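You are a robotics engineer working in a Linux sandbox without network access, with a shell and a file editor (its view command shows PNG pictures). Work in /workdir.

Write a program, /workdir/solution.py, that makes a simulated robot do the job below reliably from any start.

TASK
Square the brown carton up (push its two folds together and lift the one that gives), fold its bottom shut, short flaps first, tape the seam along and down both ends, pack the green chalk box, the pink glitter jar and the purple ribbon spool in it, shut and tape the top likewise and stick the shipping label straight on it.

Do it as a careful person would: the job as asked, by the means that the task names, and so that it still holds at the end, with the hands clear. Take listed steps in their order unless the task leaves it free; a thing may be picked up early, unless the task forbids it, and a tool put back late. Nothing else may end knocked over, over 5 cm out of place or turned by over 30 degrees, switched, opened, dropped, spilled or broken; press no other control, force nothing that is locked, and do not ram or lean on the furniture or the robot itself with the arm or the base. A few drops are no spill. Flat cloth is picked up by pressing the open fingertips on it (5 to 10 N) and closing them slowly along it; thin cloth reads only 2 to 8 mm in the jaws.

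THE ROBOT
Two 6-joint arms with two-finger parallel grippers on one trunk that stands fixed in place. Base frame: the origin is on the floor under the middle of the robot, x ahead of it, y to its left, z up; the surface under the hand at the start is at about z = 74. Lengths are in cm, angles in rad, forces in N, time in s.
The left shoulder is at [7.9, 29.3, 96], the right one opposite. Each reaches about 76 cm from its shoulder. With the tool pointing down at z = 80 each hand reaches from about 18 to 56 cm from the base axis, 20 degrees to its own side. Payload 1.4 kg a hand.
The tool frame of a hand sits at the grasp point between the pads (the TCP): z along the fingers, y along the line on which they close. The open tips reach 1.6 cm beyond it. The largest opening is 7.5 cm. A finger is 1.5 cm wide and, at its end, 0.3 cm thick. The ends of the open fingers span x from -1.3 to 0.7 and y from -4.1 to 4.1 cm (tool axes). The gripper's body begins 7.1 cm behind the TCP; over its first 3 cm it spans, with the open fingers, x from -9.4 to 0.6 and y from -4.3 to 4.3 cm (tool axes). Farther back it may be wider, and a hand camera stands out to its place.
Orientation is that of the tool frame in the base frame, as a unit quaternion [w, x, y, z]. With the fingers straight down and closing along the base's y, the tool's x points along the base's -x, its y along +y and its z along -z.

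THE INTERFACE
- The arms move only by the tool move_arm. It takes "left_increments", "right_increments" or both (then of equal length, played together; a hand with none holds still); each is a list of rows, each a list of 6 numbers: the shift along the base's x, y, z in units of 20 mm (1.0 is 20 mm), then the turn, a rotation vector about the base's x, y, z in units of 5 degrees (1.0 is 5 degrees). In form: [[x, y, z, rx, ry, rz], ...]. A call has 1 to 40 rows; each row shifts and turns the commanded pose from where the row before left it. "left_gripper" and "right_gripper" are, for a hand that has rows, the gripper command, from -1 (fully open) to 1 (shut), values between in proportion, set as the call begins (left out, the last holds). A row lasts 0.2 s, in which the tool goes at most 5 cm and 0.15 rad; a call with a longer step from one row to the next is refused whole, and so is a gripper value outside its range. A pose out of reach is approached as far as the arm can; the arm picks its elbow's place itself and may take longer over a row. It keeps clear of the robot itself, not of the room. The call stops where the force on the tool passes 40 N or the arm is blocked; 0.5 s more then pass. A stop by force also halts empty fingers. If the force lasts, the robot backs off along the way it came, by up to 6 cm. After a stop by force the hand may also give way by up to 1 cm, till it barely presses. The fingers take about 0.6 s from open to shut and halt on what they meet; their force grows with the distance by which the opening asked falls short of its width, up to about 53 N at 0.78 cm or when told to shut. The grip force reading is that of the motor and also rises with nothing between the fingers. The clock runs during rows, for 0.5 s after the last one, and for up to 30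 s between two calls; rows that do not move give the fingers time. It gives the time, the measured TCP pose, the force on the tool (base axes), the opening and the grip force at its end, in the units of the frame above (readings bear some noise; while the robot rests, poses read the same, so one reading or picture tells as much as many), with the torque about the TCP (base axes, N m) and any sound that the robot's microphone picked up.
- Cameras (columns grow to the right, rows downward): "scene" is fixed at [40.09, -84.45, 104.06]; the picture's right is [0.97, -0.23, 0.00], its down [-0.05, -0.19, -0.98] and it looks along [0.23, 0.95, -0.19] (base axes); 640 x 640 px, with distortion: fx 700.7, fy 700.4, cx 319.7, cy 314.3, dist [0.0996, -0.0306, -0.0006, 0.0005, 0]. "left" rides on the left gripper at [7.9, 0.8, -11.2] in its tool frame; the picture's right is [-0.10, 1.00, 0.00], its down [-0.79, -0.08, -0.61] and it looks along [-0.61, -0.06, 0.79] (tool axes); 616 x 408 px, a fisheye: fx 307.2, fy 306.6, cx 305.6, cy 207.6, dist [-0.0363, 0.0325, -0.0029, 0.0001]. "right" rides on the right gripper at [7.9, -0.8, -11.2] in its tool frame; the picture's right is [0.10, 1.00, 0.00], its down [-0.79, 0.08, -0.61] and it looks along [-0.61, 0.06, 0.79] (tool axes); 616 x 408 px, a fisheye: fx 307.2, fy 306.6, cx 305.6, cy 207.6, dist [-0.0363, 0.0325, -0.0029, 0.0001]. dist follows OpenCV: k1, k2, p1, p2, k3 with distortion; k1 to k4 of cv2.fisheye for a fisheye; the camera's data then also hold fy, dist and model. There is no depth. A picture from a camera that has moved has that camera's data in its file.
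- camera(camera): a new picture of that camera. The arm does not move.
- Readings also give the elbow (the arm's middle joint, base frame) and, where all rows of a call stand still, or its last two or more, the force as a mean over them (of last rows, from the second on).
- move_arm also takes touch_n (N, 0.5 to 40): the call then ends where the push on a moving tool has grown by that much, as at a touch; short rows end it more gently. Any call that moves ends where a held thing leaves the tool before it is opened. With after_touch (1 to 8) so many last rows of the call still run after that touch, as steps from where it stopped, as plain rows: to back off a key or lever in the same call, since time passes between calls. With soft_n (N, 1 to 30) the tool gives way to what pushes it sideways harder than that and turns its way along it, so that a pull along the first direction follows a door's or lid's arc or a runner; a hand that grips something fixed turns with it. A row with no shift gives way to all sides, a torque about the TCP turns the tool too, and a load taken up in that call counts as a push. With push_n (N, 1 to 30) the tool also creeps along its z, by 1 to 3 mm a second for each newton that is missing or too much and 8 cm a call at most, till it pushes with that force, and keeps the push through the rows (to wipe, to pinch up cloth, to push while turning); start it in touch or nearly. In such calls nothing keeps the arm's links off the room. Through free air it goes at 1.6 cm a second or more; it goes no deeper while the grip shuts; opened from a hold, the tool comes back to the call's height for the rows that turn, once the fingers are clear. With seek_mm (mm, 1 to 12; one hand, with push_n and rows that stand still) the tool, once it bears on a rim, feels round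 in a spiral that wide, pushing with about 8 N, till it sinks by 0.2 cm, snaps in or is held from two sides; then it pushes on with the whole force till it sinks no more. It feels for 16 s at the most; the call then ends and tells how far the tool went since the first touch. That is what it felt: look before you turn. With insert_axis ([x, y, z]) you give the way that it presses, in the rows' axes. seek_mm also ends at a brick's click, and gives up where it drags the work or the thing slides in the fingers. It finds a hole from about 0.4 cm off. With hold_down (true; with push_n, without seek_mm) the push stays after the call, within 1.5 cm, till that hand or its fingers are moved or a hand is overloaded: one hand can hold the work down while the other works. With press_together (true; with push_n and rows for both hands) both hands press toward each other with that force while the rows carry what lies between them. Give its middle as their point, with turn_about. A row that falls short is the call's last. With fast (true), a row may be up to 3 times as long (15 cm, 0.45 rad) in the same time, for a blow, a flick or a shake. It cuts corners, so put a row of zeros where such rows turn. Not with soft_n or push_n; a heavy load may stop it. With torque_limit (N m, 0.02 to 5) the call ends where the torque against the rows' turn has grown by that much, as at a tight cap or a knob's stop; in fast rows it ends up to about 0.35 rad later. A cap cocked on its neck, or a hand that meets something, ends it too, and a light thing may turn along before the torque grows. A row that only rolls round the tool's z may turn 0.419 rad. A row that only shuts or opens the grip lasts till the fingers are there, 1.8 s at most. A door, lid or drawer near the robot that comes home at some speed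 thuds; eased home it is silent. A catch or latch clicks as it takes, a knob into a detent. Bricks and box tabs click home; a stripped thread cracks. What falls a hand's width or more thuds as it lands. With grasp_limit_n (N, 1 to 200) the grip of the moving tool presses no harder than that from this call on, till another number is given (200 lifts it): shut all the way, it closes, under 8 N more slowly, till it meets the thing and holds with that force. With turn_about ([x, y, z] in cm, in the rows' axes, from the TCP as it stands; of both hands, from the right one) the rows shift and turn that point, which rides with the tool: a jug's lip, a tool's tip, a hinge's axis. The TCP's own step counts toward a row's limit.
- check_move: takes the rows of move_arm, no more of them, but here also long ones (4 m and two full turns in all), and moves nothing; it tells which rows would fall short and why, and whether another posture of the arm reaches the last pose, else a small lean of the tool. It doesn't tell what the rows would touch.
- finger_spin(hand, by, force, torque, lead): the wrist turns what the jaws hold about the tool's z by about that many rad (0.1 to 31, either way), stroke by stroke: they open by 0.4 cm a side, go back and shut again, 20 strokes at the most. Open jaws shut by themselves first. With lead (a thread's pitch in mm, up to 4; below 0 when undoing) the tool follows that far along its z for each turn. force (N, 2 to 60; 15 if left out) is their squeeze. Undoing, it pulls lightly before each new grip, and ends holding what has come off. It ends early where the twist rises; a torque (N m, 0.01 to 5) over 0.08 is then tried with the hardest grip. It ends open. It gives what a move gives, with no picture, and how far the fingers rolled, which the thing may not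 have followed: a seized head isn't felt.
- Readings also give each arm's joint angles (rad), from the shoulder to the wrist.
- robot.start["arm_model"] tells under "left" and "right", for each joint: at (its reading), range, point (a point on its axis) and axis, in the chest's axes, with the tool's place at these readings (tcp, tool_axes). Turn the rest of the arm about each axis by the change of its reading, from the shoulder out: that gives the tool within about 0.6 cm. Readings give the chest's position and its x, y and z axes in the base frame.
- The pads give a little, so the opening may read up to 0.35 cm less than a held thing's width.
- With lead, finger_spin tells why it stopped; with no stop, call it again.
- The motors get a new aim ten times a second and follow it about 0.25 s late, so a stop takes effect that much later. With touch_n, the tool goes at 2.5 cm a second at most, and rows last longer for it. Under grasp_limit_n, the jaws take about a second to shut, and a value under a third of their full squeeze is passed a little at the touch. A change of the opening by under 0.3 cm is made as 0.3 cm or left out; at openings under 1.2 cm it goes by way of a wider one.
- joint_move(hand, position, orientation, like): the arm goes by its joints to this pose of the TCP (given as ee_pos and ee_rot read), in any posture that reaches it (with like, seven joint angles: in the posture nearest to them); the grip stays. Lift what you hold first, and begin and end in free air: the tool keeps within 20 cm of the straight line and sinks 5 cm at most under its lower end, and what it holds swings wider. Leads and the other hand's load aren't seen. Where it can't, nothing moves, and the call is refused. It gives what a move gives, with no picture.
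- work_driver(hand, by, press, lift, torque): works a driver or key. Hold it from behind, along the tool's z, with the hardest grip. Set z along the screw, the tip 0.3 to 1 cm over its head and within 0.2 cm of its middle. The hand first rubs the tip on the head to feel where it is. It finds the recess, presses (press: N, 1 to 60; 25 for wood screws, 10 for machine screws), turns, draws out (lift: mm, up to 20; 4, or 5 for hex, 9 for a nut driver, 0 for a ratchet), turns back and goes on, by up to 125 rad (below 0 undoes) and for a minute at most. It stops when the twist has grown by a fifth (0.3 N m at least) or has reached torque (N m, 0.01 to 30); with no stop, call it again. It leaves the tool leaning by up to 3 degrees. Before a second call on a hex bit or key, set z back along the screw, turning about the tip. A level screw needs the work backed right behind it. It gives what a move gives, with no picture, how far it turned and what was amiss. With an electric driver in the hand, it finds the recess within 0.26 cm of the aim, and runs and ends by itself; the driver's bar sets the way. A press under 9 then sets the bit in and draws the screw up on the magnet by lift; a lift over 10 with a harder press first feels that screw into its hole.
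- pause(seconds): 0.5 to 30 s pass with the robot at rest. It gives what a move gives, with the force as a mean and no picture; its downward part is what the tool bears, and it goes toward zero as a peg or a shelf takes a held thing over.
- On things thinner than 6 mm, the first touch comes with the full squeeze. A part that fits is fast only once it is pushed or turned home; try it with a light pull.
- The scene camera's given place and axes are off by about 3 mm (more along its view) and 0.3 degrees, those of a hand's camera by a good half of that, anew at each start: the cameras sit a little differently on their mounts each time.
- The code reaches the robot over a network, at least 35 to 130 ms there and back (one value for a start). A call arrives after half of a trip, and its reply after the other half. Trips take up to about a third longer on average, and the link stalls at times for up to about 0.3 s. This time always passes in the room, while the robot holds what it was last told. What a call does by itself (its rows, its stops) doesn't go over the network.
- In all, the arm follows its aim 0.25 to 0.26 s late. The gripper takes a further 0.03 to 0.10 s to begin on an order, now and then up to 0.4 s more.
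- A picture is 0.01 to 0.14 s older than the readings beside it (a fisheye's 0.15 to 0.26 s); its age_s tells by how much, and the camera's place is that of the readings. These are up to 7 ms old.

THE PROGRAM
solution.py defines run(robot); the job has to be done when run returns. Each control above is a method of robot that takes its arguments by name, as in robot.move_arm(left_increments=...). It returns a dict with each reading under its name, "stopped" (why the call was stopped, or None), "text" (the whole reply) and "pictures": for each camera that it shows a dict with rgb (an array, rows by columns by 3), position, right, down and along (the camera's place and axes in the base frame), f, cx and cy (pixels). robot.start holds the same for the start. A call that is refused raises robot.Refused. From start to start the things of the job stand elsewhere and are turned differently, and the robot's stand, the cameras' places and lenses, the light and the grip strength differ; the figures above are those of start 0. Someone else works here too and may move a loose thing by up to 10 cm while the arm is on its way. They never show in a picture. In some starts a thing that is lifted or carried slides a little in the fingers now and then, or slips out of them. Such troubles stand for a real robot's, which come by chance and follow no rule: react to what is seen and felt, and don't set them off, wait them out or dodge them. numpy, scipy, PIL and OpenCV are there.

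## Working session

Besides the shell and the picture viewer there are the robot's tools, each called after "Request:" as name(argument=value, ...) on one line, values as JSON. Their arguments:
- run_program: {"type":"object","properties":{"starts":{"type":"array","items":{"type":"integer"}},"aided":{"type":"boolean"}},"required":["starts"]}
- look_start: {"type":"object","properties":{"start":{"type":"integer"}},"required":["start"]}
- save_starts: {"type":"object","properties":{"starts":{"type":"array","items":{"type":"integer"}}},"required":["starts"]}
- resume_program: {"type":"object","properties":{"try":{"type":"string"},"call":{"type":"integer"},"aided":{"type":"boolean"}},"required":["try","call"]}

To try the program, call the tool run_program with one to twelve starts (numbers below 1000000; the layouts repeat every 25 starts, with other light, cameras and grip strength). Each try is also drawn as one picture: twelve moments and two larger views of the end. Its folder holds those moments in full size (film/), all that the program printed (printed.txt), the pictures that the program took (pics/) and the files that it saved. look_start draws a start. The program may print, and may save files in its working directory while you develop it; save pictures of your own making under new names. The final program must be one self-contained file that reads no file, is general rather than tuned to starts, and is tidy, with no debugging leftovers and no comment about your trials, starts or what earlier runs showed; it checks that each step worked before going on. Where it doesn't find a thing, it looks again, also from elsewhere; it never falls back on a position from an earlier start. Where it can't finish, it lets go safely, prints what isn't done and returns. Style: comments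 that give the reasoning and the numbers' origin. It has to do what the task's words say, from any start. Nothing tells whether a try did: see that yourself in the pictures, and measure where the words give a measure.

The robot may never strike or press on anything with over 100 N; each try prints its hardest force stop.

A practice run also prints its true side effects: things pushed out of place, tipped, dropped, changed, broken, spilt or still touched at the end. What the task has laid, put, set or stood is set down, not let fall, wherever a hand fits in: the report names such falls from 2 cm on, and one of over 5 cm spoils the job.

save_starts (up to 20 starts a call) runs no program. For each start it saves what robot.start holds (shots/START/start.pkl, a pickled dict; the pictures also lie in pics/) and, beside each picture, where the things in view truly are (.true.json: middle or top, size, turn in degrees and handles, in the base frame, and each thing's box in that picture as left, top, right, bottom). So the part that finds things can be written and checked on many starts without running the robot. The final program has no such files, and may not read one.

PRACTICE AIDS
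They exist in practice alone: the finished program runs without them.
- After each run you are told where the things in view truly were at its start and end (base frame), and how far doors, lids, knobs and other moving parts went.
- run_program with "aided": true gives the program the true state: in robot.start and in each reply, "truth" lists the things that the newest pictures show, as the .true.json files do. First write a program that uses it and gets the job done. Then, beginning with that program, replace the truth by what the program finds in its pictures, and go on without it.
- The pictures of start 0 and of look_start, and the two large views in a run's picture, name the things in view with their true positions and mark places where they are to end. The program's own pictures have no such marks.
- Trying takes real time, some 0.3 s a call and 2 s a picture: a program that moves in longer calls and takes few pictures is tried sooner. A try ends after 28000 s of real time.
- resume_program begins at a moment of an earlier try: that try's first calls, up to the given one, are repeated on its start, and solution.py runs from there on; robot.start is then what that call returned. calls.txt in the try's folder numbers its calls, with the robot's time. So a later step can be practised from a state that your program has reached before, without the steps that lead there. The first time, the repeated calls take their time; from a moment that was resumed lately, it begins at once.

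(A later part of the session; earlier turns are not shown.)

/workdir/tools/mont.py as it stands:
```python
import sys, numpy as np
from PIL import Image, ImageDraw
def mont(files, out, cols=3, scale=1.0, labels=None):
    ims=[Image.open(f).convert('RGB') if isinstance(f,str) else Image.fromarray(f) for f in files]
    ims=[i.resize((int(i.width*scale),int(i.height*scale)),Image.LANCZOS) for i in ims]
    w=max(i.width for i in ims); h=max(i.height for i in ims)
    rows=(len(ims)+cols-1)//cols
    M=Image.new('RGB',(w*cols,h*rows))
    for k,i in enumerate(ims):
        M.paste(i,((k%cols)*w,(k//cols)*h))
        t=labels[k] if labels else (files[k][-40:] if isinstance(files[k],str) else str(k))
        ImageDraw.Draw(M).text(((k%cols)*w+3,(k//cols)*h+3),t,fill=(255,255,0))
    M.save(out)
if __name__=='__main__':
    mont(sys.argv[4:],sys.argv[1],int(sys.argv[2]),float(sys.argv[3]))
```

View /workdir/view/a.png

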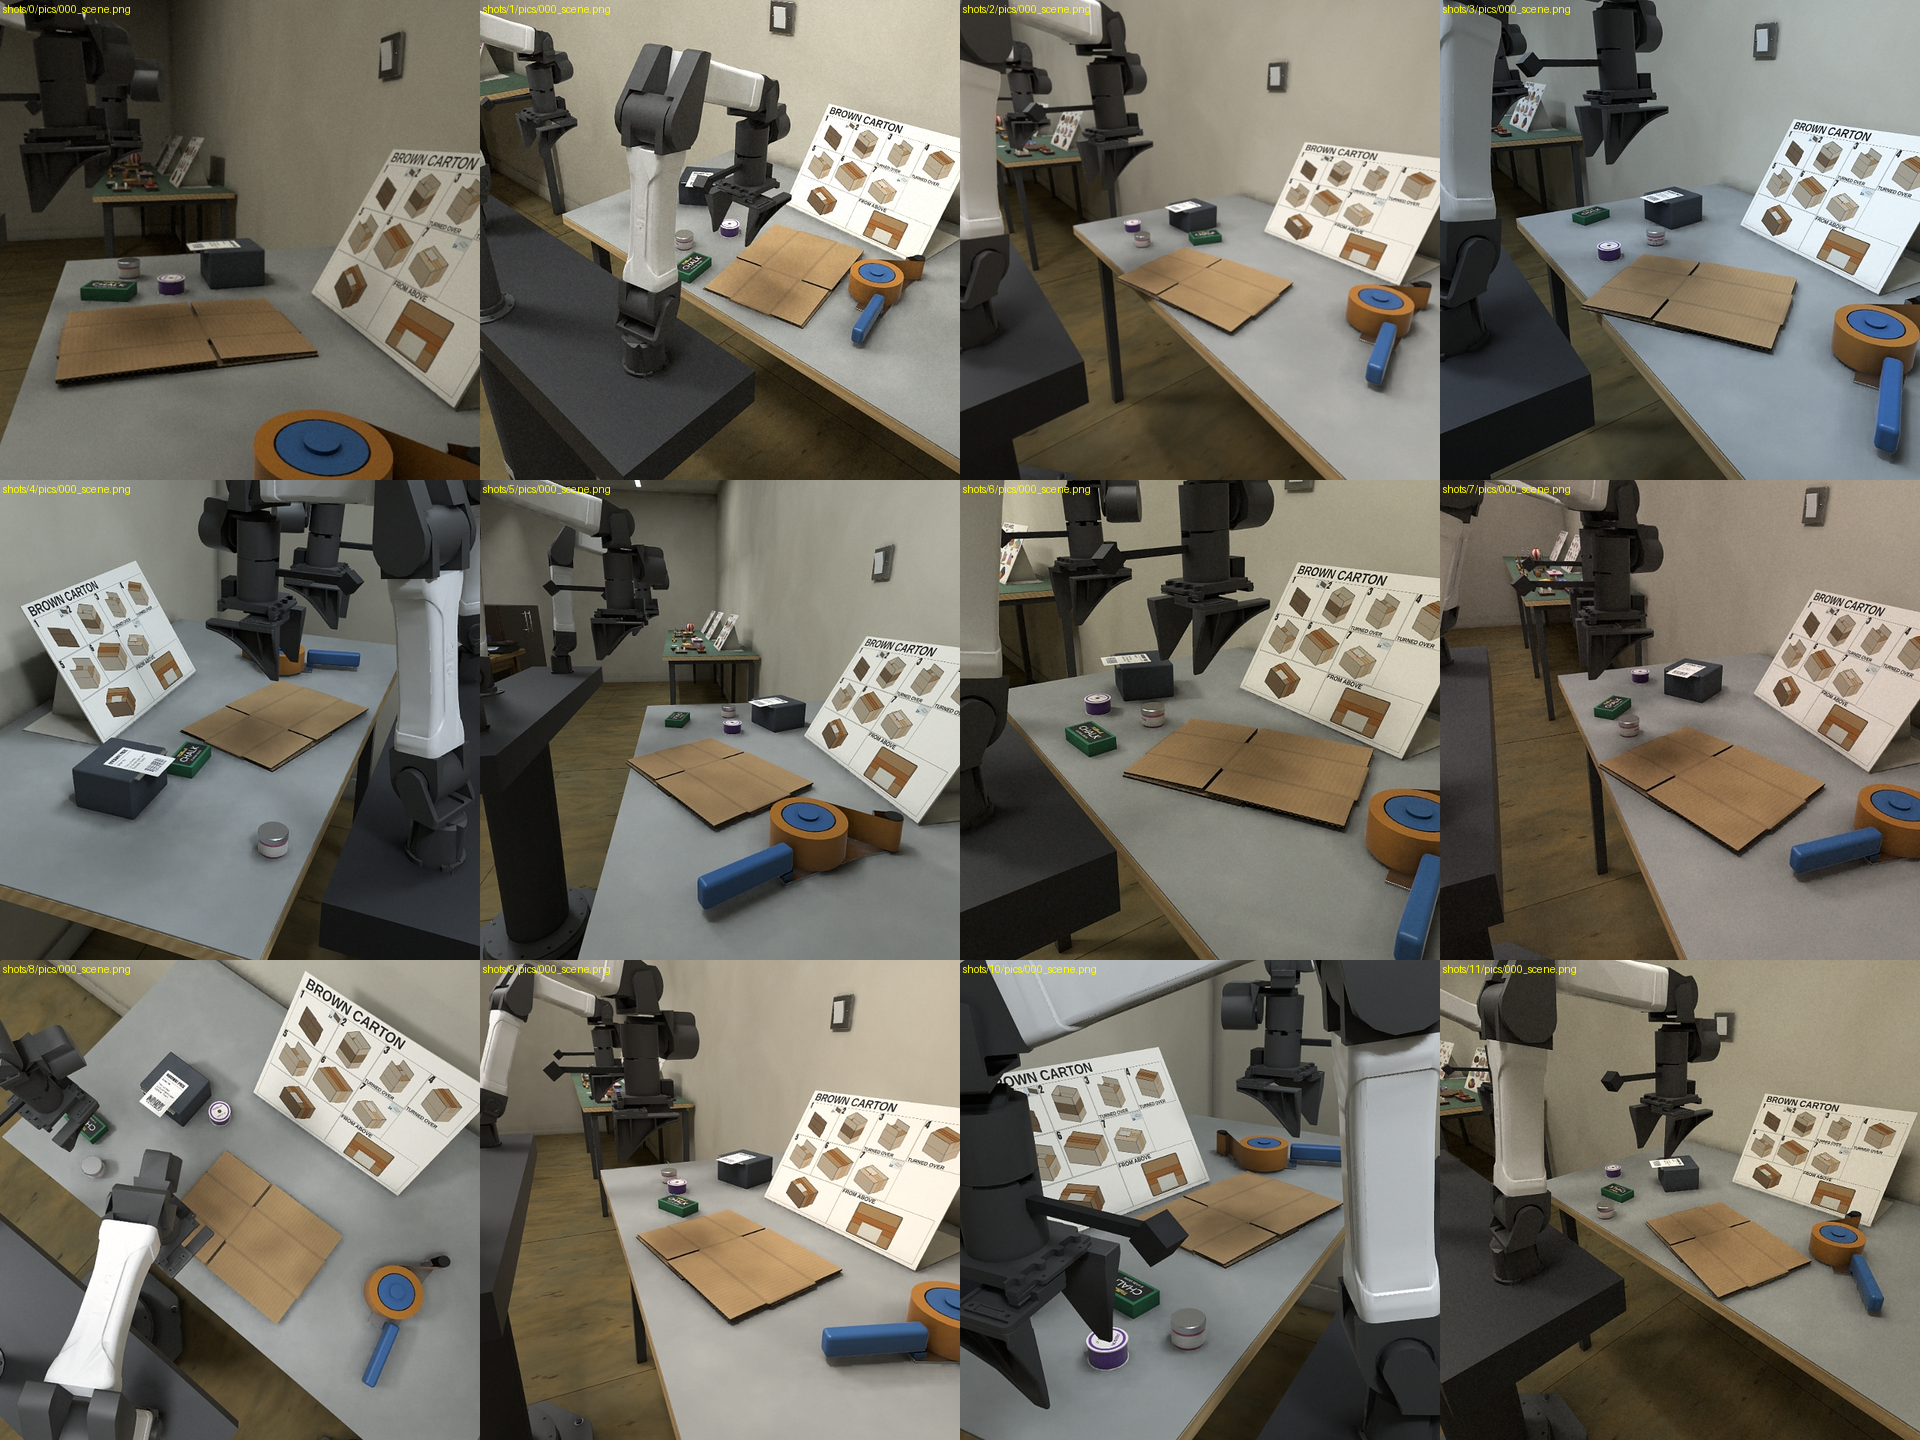

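```bash
cd /workdir; python3 - <<'E'
from PIL import Image
a=Image.open('shots/8/pics/000_scene.png').crop((320,0,640,330)).resize((1280,1320),Image.LANCZOS).rotate(33,Image.BICUBIC,expand=False)
a.save('view/a.png')
E
python3 tools/mont.py view/b.png 4 0.75 $(for i in 12 13 14 15 16 17 18 19 20 21 22 23 ; do echo shots/$i/pics/000_scene.png; done)
```

```text
(no output)
```

View /workdir/view/a.png

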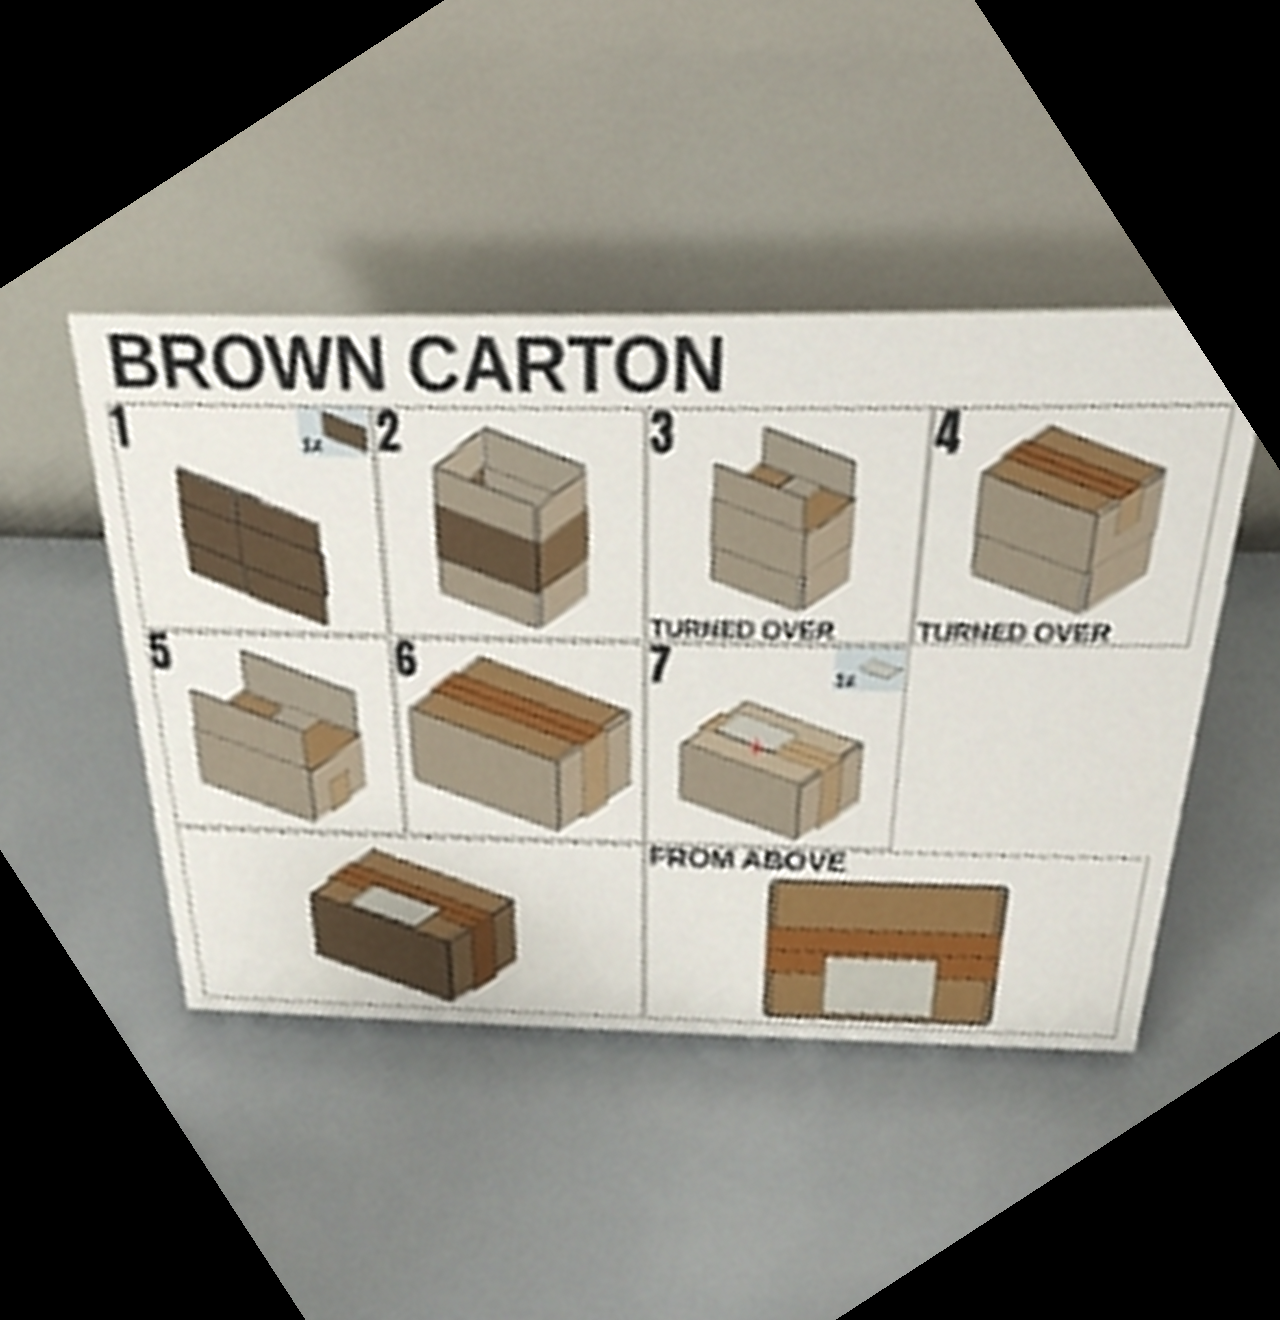

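View /workdir/view/b.png

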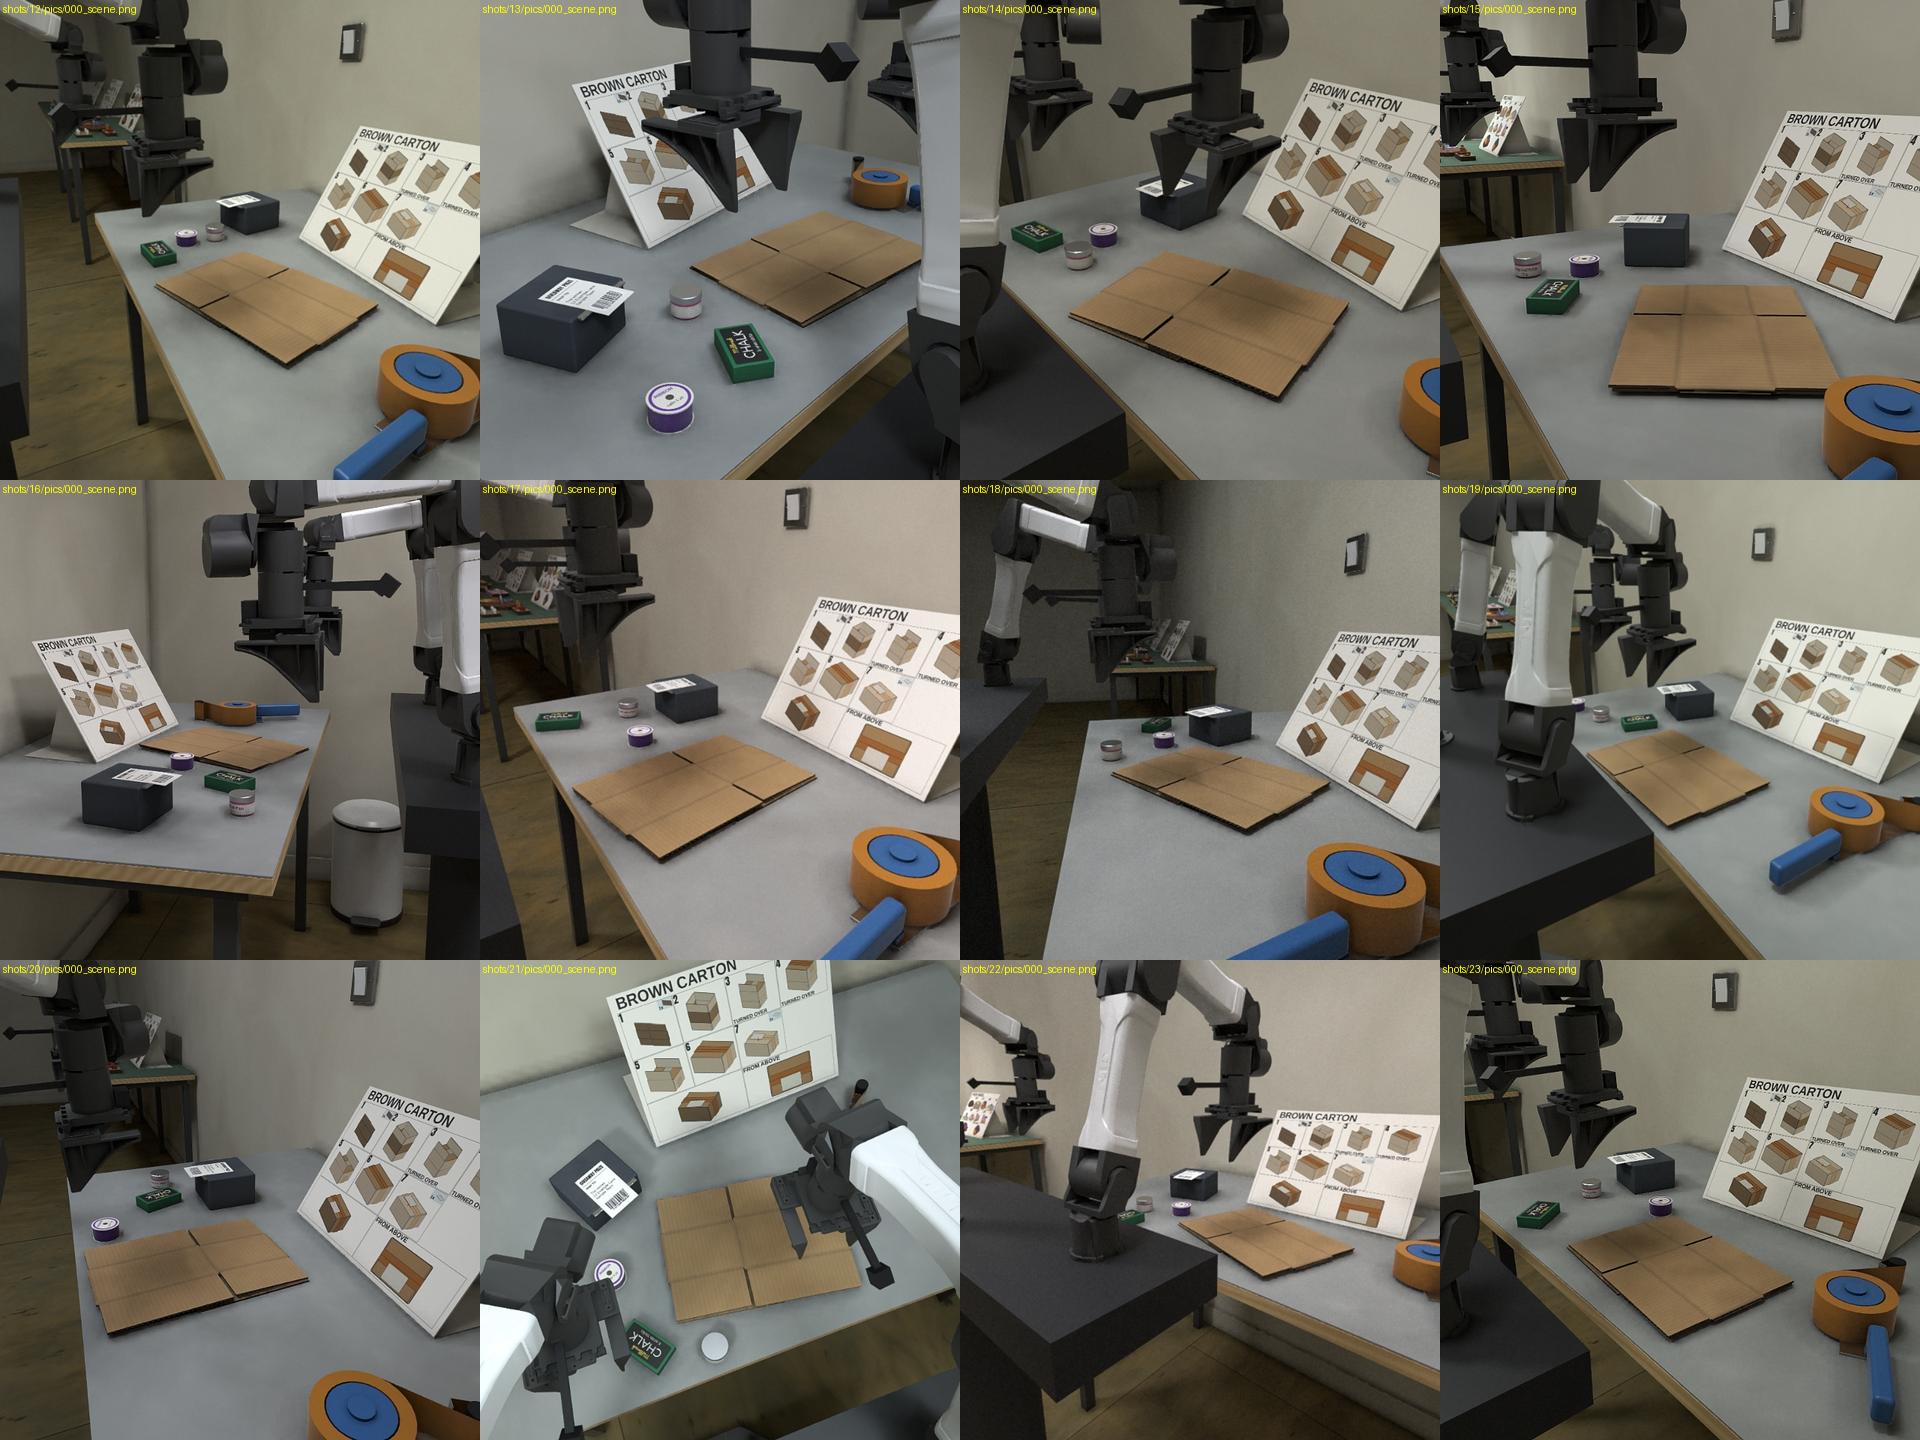

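```bash
cd /workdir; python3 - <<'E'
from PIL import Image
import sys; sys.path.insert(0,'tools')
from mont import mont
import numpy as np
L=[]
for s,b in [(8,(440,360,640,600)),(5,(270,380,600,600)),(19,(420,350,640,530)),(2,(480,330,640,540)),(10,(300,200,560,320)),(1,(470,320,620,480))]:
    a=Image.open(f'shots/{s}/pics/000_scene.png').crop(b); k=min(600/a.width,500/a.height)
    L.append(np.array(a.resize((int(a.width*k),int(a.height*k)),Image.LANCZOS).convert('RGB')))
mont(L,'view/a.png',3,1)
E
python3 - <<'E'
import pickle,numpy as np
for s in [0,1,2,3,8,24]:
    d=pickle.load(open(f'/workdir/shots/{s}/start.pkl','rb'))
    print(s,d['left_ee_pos'],d['left_ee_rot'],d['right_ee_pos'],d['right_ee_rot'],d['chest position'],d['chest axes'], d['arm_model']['left']['point'][0], d['pictures']['left']['f'], d['pictures']['scene']['f'])
E
```

```text
0 [35.76, 17.25, 95.64] [0.008, 0.002, 1.0, 0.001] [31.11, -11.69, 95.68] [-0.003, -0.004, 1.0, -0.009] [0.01, 0.01, 96.0] [[1.0, 0.0, 0.0], [0.0, 1.0, 0.0], [0.0, 0.0, 1.0]] [6.0, 30.0, -4.09] 307.2 700.7
1 [28.98, 41.65, 95.31] [-0.005, -0.003, 1.0, 0.002] [31.98, -23.21, 95.59] [0.004, 0.001, 1.0, 0.006] [-0.01, 0.01, 96.0] [[1.0, 0.0, 0.0], [0.0, 1.0, 0.0], [0.0, 0.0, 1.0]] [6.0, 30.0, -4.09] 307.2 703.2
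2 [26.78, 45.52, 100.33] [0.003, -0.001, 1.0, 0.003] [30.54, -13.31, 100.87] [0.001, -0.002, 1.0, 0.007] [-0.01, 0.01, 95.99] [[1.0, 0.0, 0.0], [0.0, 1.0, 0.0], [0.0, 0.0, 1.0]] [6.0, 30.0, -4.09] 307.2 495.5
3 [26.95, 45.45, 100.19] [0.005, -0.004, 1.0, 0.004] [30.72, -13.49, 101.74] [0.007, -0.002, 1.0, -0.001] [0.0, -0.01, 96.0] [[1.0, 0.0, 0.0], [0.0, 1.0, 0.0], [0.0, 0.0, 1.0]] [6.0, 30.0, -4.09] 307.2 577.2
8 [35.37, 17.06, 95.65] [-0.008, 0.002, 1.0, 0.011] [30.39, -13.82, 95.57] [0.002, 0.0, 1.0, 0.006] [-0.0, 0.0, 96.0] [[1.0, 0.0, 0.0], [0.0, 1.0, 0.0], [0.0, 0.0, 1.0]] [6.0, 30.0, -4.09] 307.2 603.7
24 [30.46, 38.49, 95.45] [-0.007, -0.002, 1.0, 0.006] [29.37, -31.24, 98.17] [0.003, -0.005, 1.0, 0.005] [-0.01, 0.0, 95.99] [[1.0, 0.0, 0.0], [0.0, 1.0, 0.0], [0.0, 0.0, 1.0]] [6.0, 30.0, -4.09] 307.2 532.2
```

View /workdir/view/a.png

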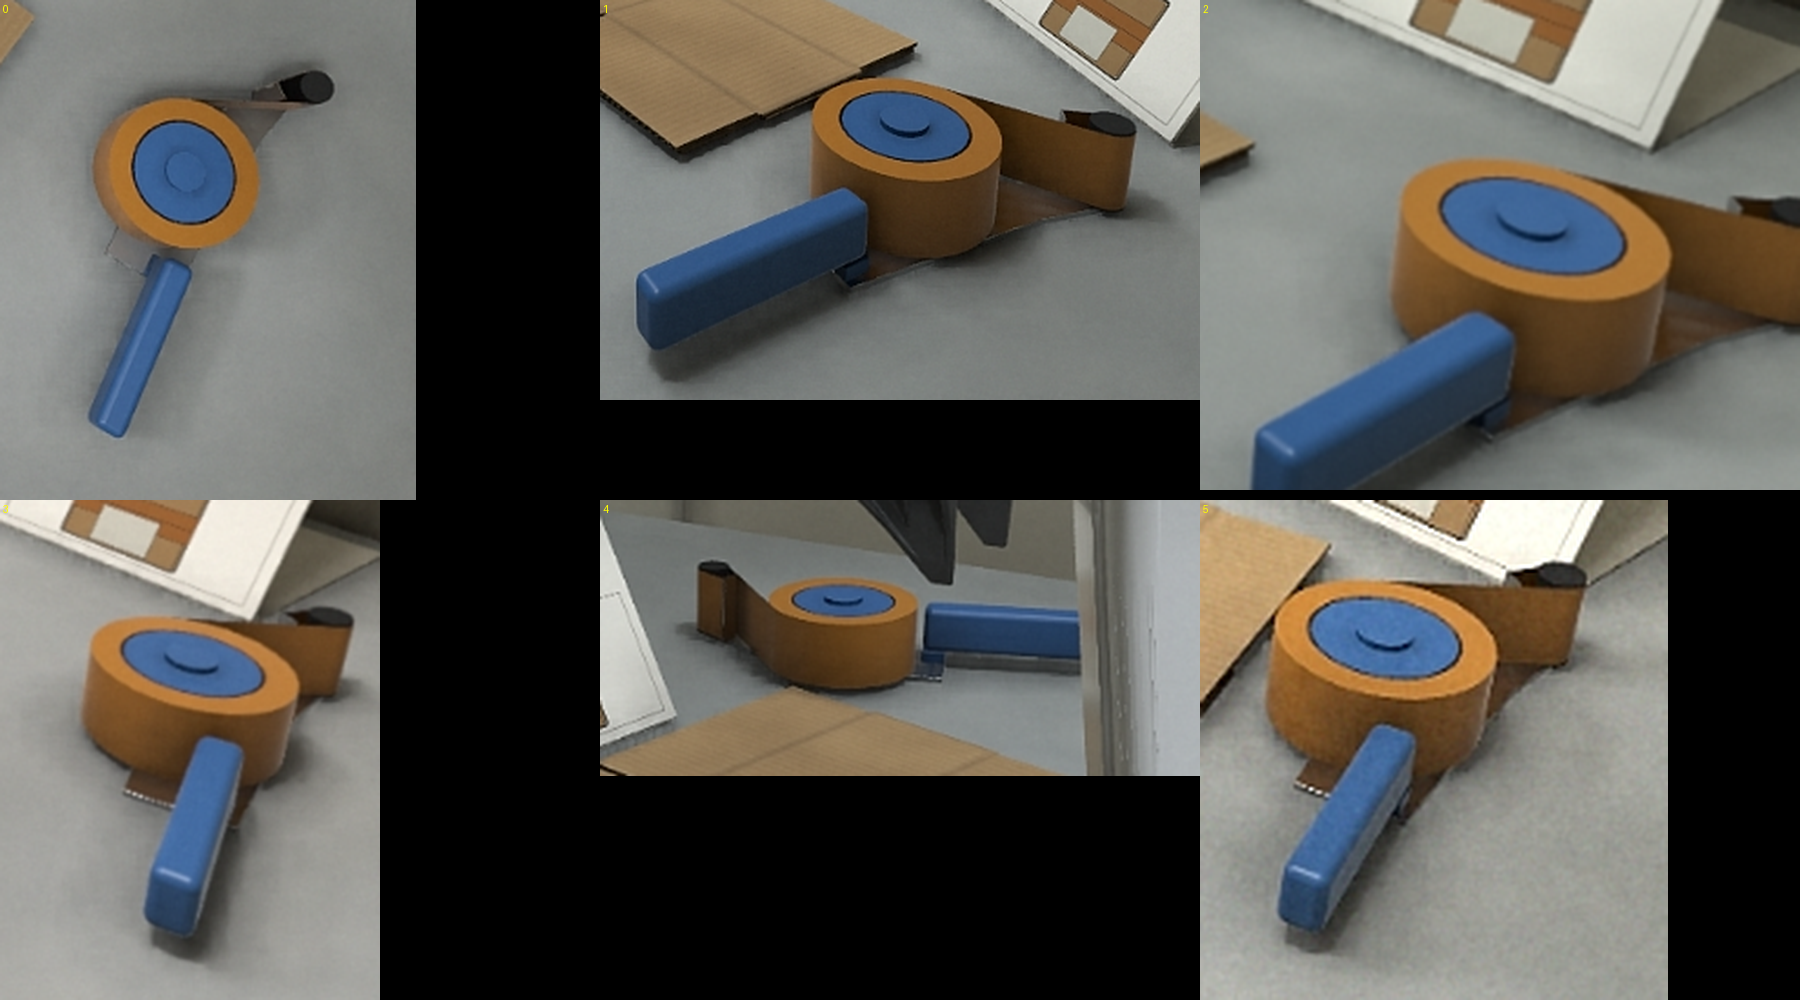

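```bash
cd /workdir; cat > /tmp/k.py <<'E'
import pickle,numpy as np
from scipy.spatial.transform import Rotation as Ro
np.set_printoptions(precision=3,suppress=True)
for s in (0,2):
  d=pickle.load(open(f'/workdir/shots/{s}/start.pkl','rb'))
  for side in ('left','right'):
    m=d['arm_model'][side]
    P=np.array(m['point']);A=np.array(m['axis']);at=np.array(m['at'])
    tcp=np.array(m['tcp']);R=np.array(m['tool_axes']).T
    q=np.array([0,0,0,np.pi/2,0,np.pi/2,0])
    P=P.copy();A=A.copy()
    for i in range(7):
        if i==2: continue
        r=Ro.from_rotvec(A[i]/np.linalg.norm(A[i])*(q[i]-at[i])).as_matrix()
        for j in range(i+1,7):
            P[j]=P[i]+r@(P[j]-P[i]);A[j]=r@A[j]
        tcp=P[i]+r@(tcp-P[i]);R=r@R
    print(side);print(np.hstack([P,A]));print(tcp);print(R)
E
python3 /tmp/k.py
```

```text
left
[[ 6.    30.    -4.09   0.     0.    -1.   ]
 [ 8.    29.996  0.    -0.     1.     0.   ]
 [ 8.    29.996  0.     0.     0.     0.   ]
 [ 8.005 30.001 26.398 -0.     1.    -0.   ]
 [32.499 29.998 32.402 -0.     1.    -0.   ]
 [39.905 29.999 36.351 -0.    -0.     1.   ]
 [43.431 29.998 32.403 -1.    -0.    -0.   ]]
[56.534 30.001 28.009]
[[ 0. -0.  1.]
 [ 0.  1.  0.]
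 [-1.  0.  0.]]
right
[[  6.    -30.     -4.09    0.      0.      1.   ]
 [  8.    -29.994   0.      0.      1.      0.   ]
 [  8.    -29.994   0.      0.      0.      0.   ]
 [  8.    -29.996  26.405   0.      1.      0.   ]
 [ 32.497 -30.     32.402   0.      1.      0.   ]
 [ 39.898 -30.004  36.352  -0.     -0.     -1.   ]
 [ 43.429 -30.001  32.403   1.      0.      0.   ]]
[ 56.524 -30.     27.998]
[[ 0. -0.  1.]
 [ 0.  1.  0.]
 [-1.  0.  0.]]
left
[[ 6.    30.    -4.09   0.     0.    -1.   ]
 [ 8.007 29.999  0.     0.     1.     0.   ]
 [ 8.007 29.999  0.     0.     0.     0.   ]
 [ 8.004 29.995 26.4    0.     1.    -0.   ]
 [32.498 29.994 32.395  0.     1.     0.   ]
 [39.896 29.997 36.348  0.     0.     1.   ]
 [43.428 29.996 32.396 -1.     0.     0.   ]]
[56.528 29.993 27.994]
[[-0.  0.  1.]
 [-0.  1. -0.]
 [-1.  0. -0.]]
right
[[  6.    -30.     -4.09    0.      0.      1.   ]
 [  8.002 -30.001   0.      0.      1.      0.   ]
 [  8.002 -30.001   0.      0.      0.      0.   ]
 [  7.998 -29.996  26.397   0.      1.      0.   ]
 [ 32.502 -30.001  32.398   0.      1.     -0.   ]
 [ 39.897 -30.008  36.345  -0.      0.     -1.   ]
 [ 43.432 -30.003  32.393   1.     -0.     -0.   ]]
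[ 56.525 -30.001  27.998]
[[ 0.  0.  1.]
 [ 0.  1. -0.]
 [-1.  0. -0.]]
```

```bash
cd /workdir
cat > lib0.py <<'E'
import numpy as np, cv2, time, pickle
from scipy.spatial.transform import Rotation as Ro
np.set_printoptions(precision=2, suppress=True, linewidth=200)
def quat2R(q): return Ro.from_quat([q[1],q[2],q[3],q[0]]).as_matrix()
def rv(v): return Ro.from_rotvec(v).as_matrix()
def Rz(d): return rv([0,0,np.radians(d)])
def Ry(d): return rv([0,np.radians(d),0])
def Rx(d): return rv([np.radians(d),0,0])
DOWN=np.diag([-1.,1.,-1.])
def pose(r,s): return np.array(r[s+'_ee_pos'],float), quat2R(r[s+'_ee_rot'])
def rows(p0,R0,p1,R1,n=None,v=3.0,w=0.12):
    d=np.array(p1,float)-p0; a=Ro.from_matrix(R1@R0.T).as_rotvec()
    n=n or int(max(1,np.ceil(np.linalg.norm(d)/v),np.ceil(np.linalg.norm(a)/w)))
    return [list(d/n/2)+list(np.degrees(a)/n/5)]*n
E
cat > exp.py <<'E'
def run(robot):
    r=robot.start
    print(r.keys())
    def show(r,t):
        print(t,r['clock'],r['right_ee_pos'],r['right_ee_rot'],r['right_wrist_force'],r['stopped'],list(r.get('pictures',{}).keys()), round(time.time()-t0,1))
    t0=time.time()
    for i in range(3):
        r=robot.move_arm(right_increments=[[0]*6]); show(r,'still')
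    print(r['text'])
    for i in range(2):
        r=robot.move_arm(right_increments=[[0.5,0,0,0,0,0]]*4); show(r,'fwd')
        r=robot.move_arm(right_increments=[[-0.5,0,0,0,0,0]]*4); show(r,'back')
    for i in range(5):
        r=robot.move_arm(right_increments=[[0,0.1,0,0,0,0]]); show(r,'y2mm')
    r=robot.pause(seconds=1); show(r,'pause')
    p,R=pose(r,'right')
    for P,RR in [([40,-50,92],Rz(-20)@DOWN),([48,-52,86],Rz(-20)@DOWN),([48,-45,90],Rz(70)@DOWN),([40,-35,95],Rz(0)@DOWN)]:
        r=robot.move_arm(right_increments=rows(p,R,P,RR)); show(r,str(P)); p,R=np.array(P,float),RR
        c=robot.camera(camera='right'); c=robot.camera(camera='scene');show(c,'cam')
    print(c['text'])
    print(r.get('truth'))
    print(robot.check_move(right_increments=[[10,0,0,0,0,0],[10,0,0,0,0,0],[10,0,0,0,0,0]])['text'])
E
cat lib0.py exp.py > solution.py
```

```text
(no output)
```

Request:
run_program(starts=[8], aided=true)

```text
start 8: the program crashed; ended at 16 s after 16 calls; force stops 0; side effects: none; picture: runs/003_start8/film.png
truly, at the start (base frame, cm): brown carton middle [47.0, -15.0, 74.2], turned -90.0 degrees; green chalk box middle [43.2, 24.5, 75.2], turned 86.0 degrees; brown carton inside top [42.5, -15.0, 81.3], turned -90.0 degrees; pink glitter jar middle [36.2, 15.4, 75.8], turned -156.0 degrees; purple ribbon spool middle [64.9, 1.5, 75.4], turned -24.0 degrees; shipping label middle [58.8, 12.5, 81.5], turned -90.0 degrees; brown carton left bottom flap middle [38.8, -12.0, 74.8], turned to 0.0 degrees (shut 90.0, open 0.0); brown carton front bottom flap middle [38.4, -15.0, 74.2], turned to 0.0 degrees (shut 90.0, open 0.0); brown carton left wall middle [47.0, -12.0, 74.8], turned to 2.0 degrees (shut 90.0, open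 0.0); brown carton back bottom flap middle [38.4, -29.0, 75.1], turned to 0.0 degrees (shut 90.0, open 0.0); brown carton back wall middle [47.0, -29.0, 75.1], turned to 178.0 degrees (shut 90.0, open 0.0); brown carton left top flap middle [55.2, -12.0, 74.8], turned to 0.0 degrees (shut 90.0, open 0.0); label feeder middle [62.1, 12.5, 77.7], turned -90.0 degrees; brown carton front top flap middle [55.6, -15.0, 74.2], turned to 0.0 degrees (shut 90.0, open 0.0); brown carton back top flap middle [55.6, -29.0, 75.1], turned to 0.0 degrees (shut 90.0, open 0.0)
truly, at the end (base frame, cm): brown carton middle [47.0, -15.0, 74.2], turned -90.0 degrees; green chalk box middle [43.2, 24.5, 75.2], turned 86.0 degrees; brown carton inside top [42.5, -15.0, 81.3], turned -90.0 degrees; pink glitter jar middle [36.2, 15.4, 75.8], turned -156.0 degrees; purple ribbon spool middle [64.9, 1.5, 75.4], turned -24.0 degrees; shipping label middle [58.8, 12.5, 81.5], turned -90.0 degrees; blue tape gun middle [51.9, -55.1, 76.9], turned 10.0 degrees; brown carton right bottom flap middle [38.8, -32.0, 74.4], turned to -0.0 degrees (shut 90.0, open 0.0); brown carton right wall middle [47.0, -32.0, 74.4], turned to 2.0 degrees (shut 90.0, open 0.0); brown carton back bottom flap middle [38.4, -29.0, 75.1], turned to 0.0 degrees (shut 90.0, open 0.0); brown carton back wall middle [47.0, -29.0, 75.1], turned to 178.0 degrees (shut 90.0, open 0.0); brown carton right top flap middle [55.2, -32.0, 74.4], turned to -0.0 degrees (shut 90.0, open 0.0); brown carton back top flap middle [55.6, -29.0, 75.1], turned to 0.0 degrees (shut 90.0, open 0.0); label feeder middle [62.1, 12.5, 77.7], turned -90.0 degrees; brown carton left bottom flap middle [38.8, -12.0, 74.8], turned to 0.0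 degrees (shut 90.0, open 0.0); brown carton left wall middle [47.0, -12.0, 74.8], turned to 2.0 degrees (shut 90.0, open 0.0)
truly, parts that move: brown carton left bottom flap turns from 90 (shut) to 0 (open) degrees: 0 at the start, 0 to 0 on the way, 0 at the end; brown carton front bottom flap turns from 90 (shut) to 0 (open) degrees: 0 at the start, 0 to 0 on the way, 0 at the end; brown carton left wall turns from 90 (shut) to 0 (open) degrees: 2 at the start, 2 to 2 on the way, 2 at the end; brown carton back bottom flap turns from 90 (shut) to 0 (open) degrees: 0 at the start, 0 to 0 on the way, 0 at the end; brown carton back wall turns from 90 (shut) to 0 (open) degrees: 178 at the start, 178 to 178 on the way, 178 at the end; brown carton left top flap turns from 90 (shut) to 0 (open) degrees: 0 at the start, 0 to 0 on the way, 0 at the end; brown carton front top flap turns from 90 (shut) to 0 (open) degrees: 0 at the start, 0 to 0 on the way, 0 at the end; brown carton back top flap turns from 90 (shut) to 0 (open) degrees: 0 at the start, 0 to 0 on the way, 0 at the end
8, 17.08, 95.65]
left_ee_rot: [-0.009, 0.001, 1.0, 0.011]
left_wrist_force: [-1.1, 0.4, -0.3]
left_mean force: [-0.21, 0.09, 0.01]
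left_ft_torque: [0.02, 0.02, 0.0]
left_finger_gap: 7.5
left_grasp_force: 0.0
left_joint angles: [0.372, 0.37, 0.0, 1.484, 1.312, 1.585, 0.37]
left_elbow: [16.71, 25.8, 120.61]
right_ee_pos: [30.4, -13.83, 95.57]
right_ee_rot: [0.002, 0.0, 1.0, 0.007]
right_wrist_force: [-0.5, 0.3, -0.5]
right_mean force: [0.12, -0.02, -0.27]
right_ft_torque: [-0.02, 0.01, -0.01]
right_finger_gap: 7.5
right_grasp_force: 0.0
right_joint angles: [0.506, 0.216, 0.0, 1.679, 1.236, 1.56, 0.506]
right_elbow: [12.7, -26.3, 121.8]
right joints allow a turn about the tool's z of: [1.571, -2.618]
chest position: [-0.0, 0.0, 96.0]
chest axes: [[1.0, 0.0, 0.0], [0.0, 1.0, 0.0], [0.0, 0.0, 1.0]]
fwd 3.7 [34.28, -13.68, 95.61] [0.007, 0.002, 1.0, 0.009] [-7.3, -2.2, -2.6] None [] 1.1
back 5.0 [30.43, -14.02, 95.44] [-0.005, -0.001, 1.0, 0.003] [4.5, 0.8, 1.2] None [] 1.6
fwd 6.4 [34.3, -13.76, 95.55] [0.006, 0.001, 1.0, 0.009] [-5.3, -2.0, -2.6] None [] 2.2
back 7.8 [30.44, -13.97, 95.39] [-0.005, -0.002, 1.0, 0.003] [5.1, 3.1, 1.7] None [] 2.6
y2mm 8.6 [30.34, -13.82, 95.39] [-0.006, -0.002, 1.0, 0.003] [2.2, 0.7, 0.4] None [] 2.8
y2mm 9.3 [30.25, -13.65, 95.37] [-0.006, -0.002, 1.0, 0.003] [1.0, -0.9, 0.1] None [] 3.1
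y2mm 10.1 [30.18, -13.49, 95.38] [-0.006, -0.001, 1.0, 0.003] [0.1, -1.4, -0.1] None [] 3.3
y2mm 10.8 [30.08, -13.35, 95.39] [-0.006, -0.001, 1.0, 0.003] [-1.1, -2.1, -1.3] None [] 3.7
y2mm 11.6 [30.12, -13.19, 95.48] [-0.004, -0.002, 1.0, 0.004] [-1.6, -2.4, -1.5] None [] 4.0
pause 13.2 [30.13, -13.18, 95.49] [-0.004, -0.002, 1.0, 0.004] [-1.7, -1.8, -0.8] None [] 4.3
[40, -50, 92] 16.3 [40.14, -49.54, 92.31] [0.009, 0.178, 0.984, -0.002] [-7.8, 4.5, -2.3] None [] 5.2
Traceback (most recent call last):
  File "solution.py", line 33, in run
    c=robot.camera(camera='right'); c=robot.camera(camera='scene');show(c,'cam')
                                                                   ~~~~^^^^^^^^^
  File "solution.py", line 19, in show
    print(t,r['clock'],r['right_ee_pos'],r['right_ee_rot'],r['right_wrist_force'],r['stopped'],list(r.get('pictures',{}).keys()), round(time.time()-t0,1))
            ~^^^^^^^^^
KeyError: 'clock'
```

```bash
cd /workdir; ls runs/003_start8 runs/003_start8/*/; head -8 runs/003_start8/calls.txt; cat > exp.py <<'E'
def run(robot):
    r=robot.start
    p,R=pose(r,'right')
    t0=time.time()
    for P,RR in [([38,-50,92],Rz(-20)@DOWN),([48,-52,86],Rz(-20)@DOWN),([52,-48,86],Rz(-90)@DOWN),([40,-35,95],Rz(0)@DOWN)]:
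        r=robot.move_arm(right_increments=rows(p,R,P,RR)); p,R=np.array(P,float),RR
        print(r['right_ee_pos'],r['right_ee_rot'])
        c=robot.camera(camera='right'); print(time.time()-t0)
    print(c.keys(),c['text'])
    print([t for t in c.get('truth') if 'gun' in t['name']])
    print(robot.check_move(right_increments=[[10,0,0,0,0,0],[10,0,0,0,0,0],[10,0,0,0,0,0]]))
E
cat lib0.py exp.py > solution.py
```

```text
runs/003_start8:
calls.txt
film
film.png
pics
printed.txt
solution.py

runs/003_start8/film/:
00_0s.png
01_0s.png
02_5s.png
03_5s.png
04_10s.png
05_10s.png
06_16s.png
07_16s.png
08_16s.png
09_16s.png
10_16s.png
11_16s.png

runs/003_start8/pics/:
000_left.json
000_left.png
000_right.json
000_right.png
000_scene.json
000_scene.png
018_right.json
018_right.png
019_scene.json
019_scene.png
1 0.8 s move_arm
2 1.6 s move_arm
3 2.3 s move_arm
4 3.7 s move_arm
5 5.0 s move_arm
6 6.4 s move_arm
7 7.8 s move_arm
8 8.6 s move_arm
```

Request:
run_program(starts=[8])

```text
start 8: the program crashed; ended at 9 s after 8 calls; force stops 0; side effects: none; picture: runs/004_start8/film.png
truly, at the start (base frame, cm): brown carton middle [47.0, -15.0, 74.2], turned -90.0 degrees; green chalk box middle [43.2, 24.5, 75.2], turned 86.0 degrees; brown carton inside top [42.5, -15.0, 81.3], turned -90.0 degrees; pink glitter jar middle [36.2, 15.4, 75.8], turned -156.0 degrees; purple ribbon spool middle [64.9, 1.5, 75.4], turned -24.0 degrees; shipping label middle [58.8, 12.5, 81.5], turned -90.0 degrees; brown carton left bottom flap middle [38.8, -12.0, 74.8], turned to 0.0 degrees (shut 90.0, open 0.0); brown carton front bottom flap middle [38.4, -15.0, 74.2], turned to 0.0 degrees (shut 90.0, open 0.0); brown carton left wall middle [47.0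, -12.0, 74.8], turned to 2.0 degrees (shut 90.0, open 0.0); brown carton back bottom flap middle [38.4, -29.0, 75.1], turned to 0.0 degrees (shut 90.0, open 0.0); brown carton back wall middle [47.0, -29.0, 75.1], turned to 178.0 degrees (shut 90.0, open 0.0); brown carton left top flap middle [55.2, -12.0, 74.8], turned to 0.0 degrees (shut 90.0, open 0.0); label feeder middle [62.1, 12.5, 77.7], turned -90.0 degrees; brown carton front top flap middle [55.6, -15.0, 74.2], turned to 0.0 degrees (shut 90.0, open 0.0); brown carton back top flap middle [55.6, -29.0, 75.1], turned to 0.0 degrees (shut 90.0, open 0.0)
truly, at the end (base frame, cm): brown carton middle [47.0, -15.0, 74.2], turned -90.0 degrees; green chalk box middle [43.2, 24.5, 75.2], turned 86.0 degrees; brown carton inside top [42.5, -15.0, 81.3], turned -90.0 degrees; pink glitter jar middle [36.2, 15.4, 75.8], turned -156.0 degrees; purple ribbon spool middle [64.9, 1.5, 75.4], turned -24.0 degrees; shipping label middle [58.8, 12.5, 81.5], turned -90.0 degrees; brown carton right bottom flap middle [38.8, -32.0, 74.4], turned to -0.0 degrees (shut 90.0, open 0.0); brown carton back bottom flap middle [38.4, -29.0, 75.1], turned to 0.0 degrees (shut 90.0, open 0.0); brown carton right wall middle [47.0, -32.0, 74.4], turned to 2.0 degrees (shut 90.0, open 0.0); brown carton back wall middle [47.0, -29.0, 75.1], turned to 178.0 degrees (shut 90.0, open 0.0); blue tape gun middle [51.9, -55.1, 76.9], turned 10.0 degrees; brown carton back top flap middle [55.6, -29.0, 75.1], turned to 0.0 degrees (shut 90.0, open 0.0); brown carton front bottom flap middle [38.4, -15.0, 74.2], turned to 0.0 degrees (shut 90.0, open 0.0); label feeder middle [62.1, 12.5, 77.7], turned -90.0 degrees; brown carton left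 bottom flap middle [38.8, -12.0, 74.8], turned to 0.0 degrees (shut 90.0, open 0.0); brown carton left wall middle [47.0, -12.0, 74.8], turned to 2.0 degrees (shut 90.0, open 0.0)
truly, parts that move: brown carton left bottom flap turns from 90 (shut) to 0 (open) degrees: 0 at the start, 0 to 0 on the way, 0 at the end; brown carton front bottom flap turns from 90 (shut) to 0 (open) degrees: 0 at the start, 0 to 0 on the way, 0 at the end; brown carton left wall turns from 90 (shut) to 0 (open) degrees: 2 at the start, 2 to 2 on the way, 2 at the end; brown carton back bottom flap turns from 90 (shut) to 0 (open) degrees: 0 at the start, 0 to 0 on the way, 0 at the end; brown carton back wall turns from 90 (shut) to 0 (open) degrees: 178 at the start, 178 to 178 on the way, 178 at the end; brown carton left top flap turns from 90 (shut) to 0 (open) degrees: 0 at the start, 0 to 0 on the way, 0 at the end; brown carton front top flap turns from 90 (shut) to 0 (open) degrees: 0 at the start, 0 to 0 on the way, 0 at the end; brown carton back top flap turns from 90 (shut) to 0 (open) degrees: 0 at the start, 0 to 0 on the way, 0 at the end
[38.2, -49.78, 92.23] [0.006, 0.173, 0.985, -0.003]
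1.5612714290618896
[47.52, -52.09, 85.8] [-0.005, 0.174, 0.985, 0.002]
2.5143516063690186
[47.27, -51.93, 84.65] [-0.018, 0.175, 0.984, 0.006]
3.4022765159606934
[36.2, -39.08, 94.77] [0.002, -0.569, 0.823, -0.001]
5.141648530960083
dict_keys(['stopped', 'text', 'taken', 'pictures']) taken
Traceback (most recent call last):
  File "solution.py", line 24, in run
    print([t for t in c.get('truth') if 'gun' in t['name']])
                      ~~~~~^^^^^^^^^
TypeError: 'NoneType' object is not iterable
```

```bash
cd /workdir; ls runs/004_start8/pics; python3 tools/mont.py view/a.png 2 1.5 runs/004_start8/pics/00[2468]_right.png
```

```text
000_left.json
000_left.png
000_right.json
000_right.png
000_scene.json
000_scene.png
002_right.json
002_right.png
004_right.json
004_right.png
007_right.json
007_right.png
009_right.json
009_right.png
```

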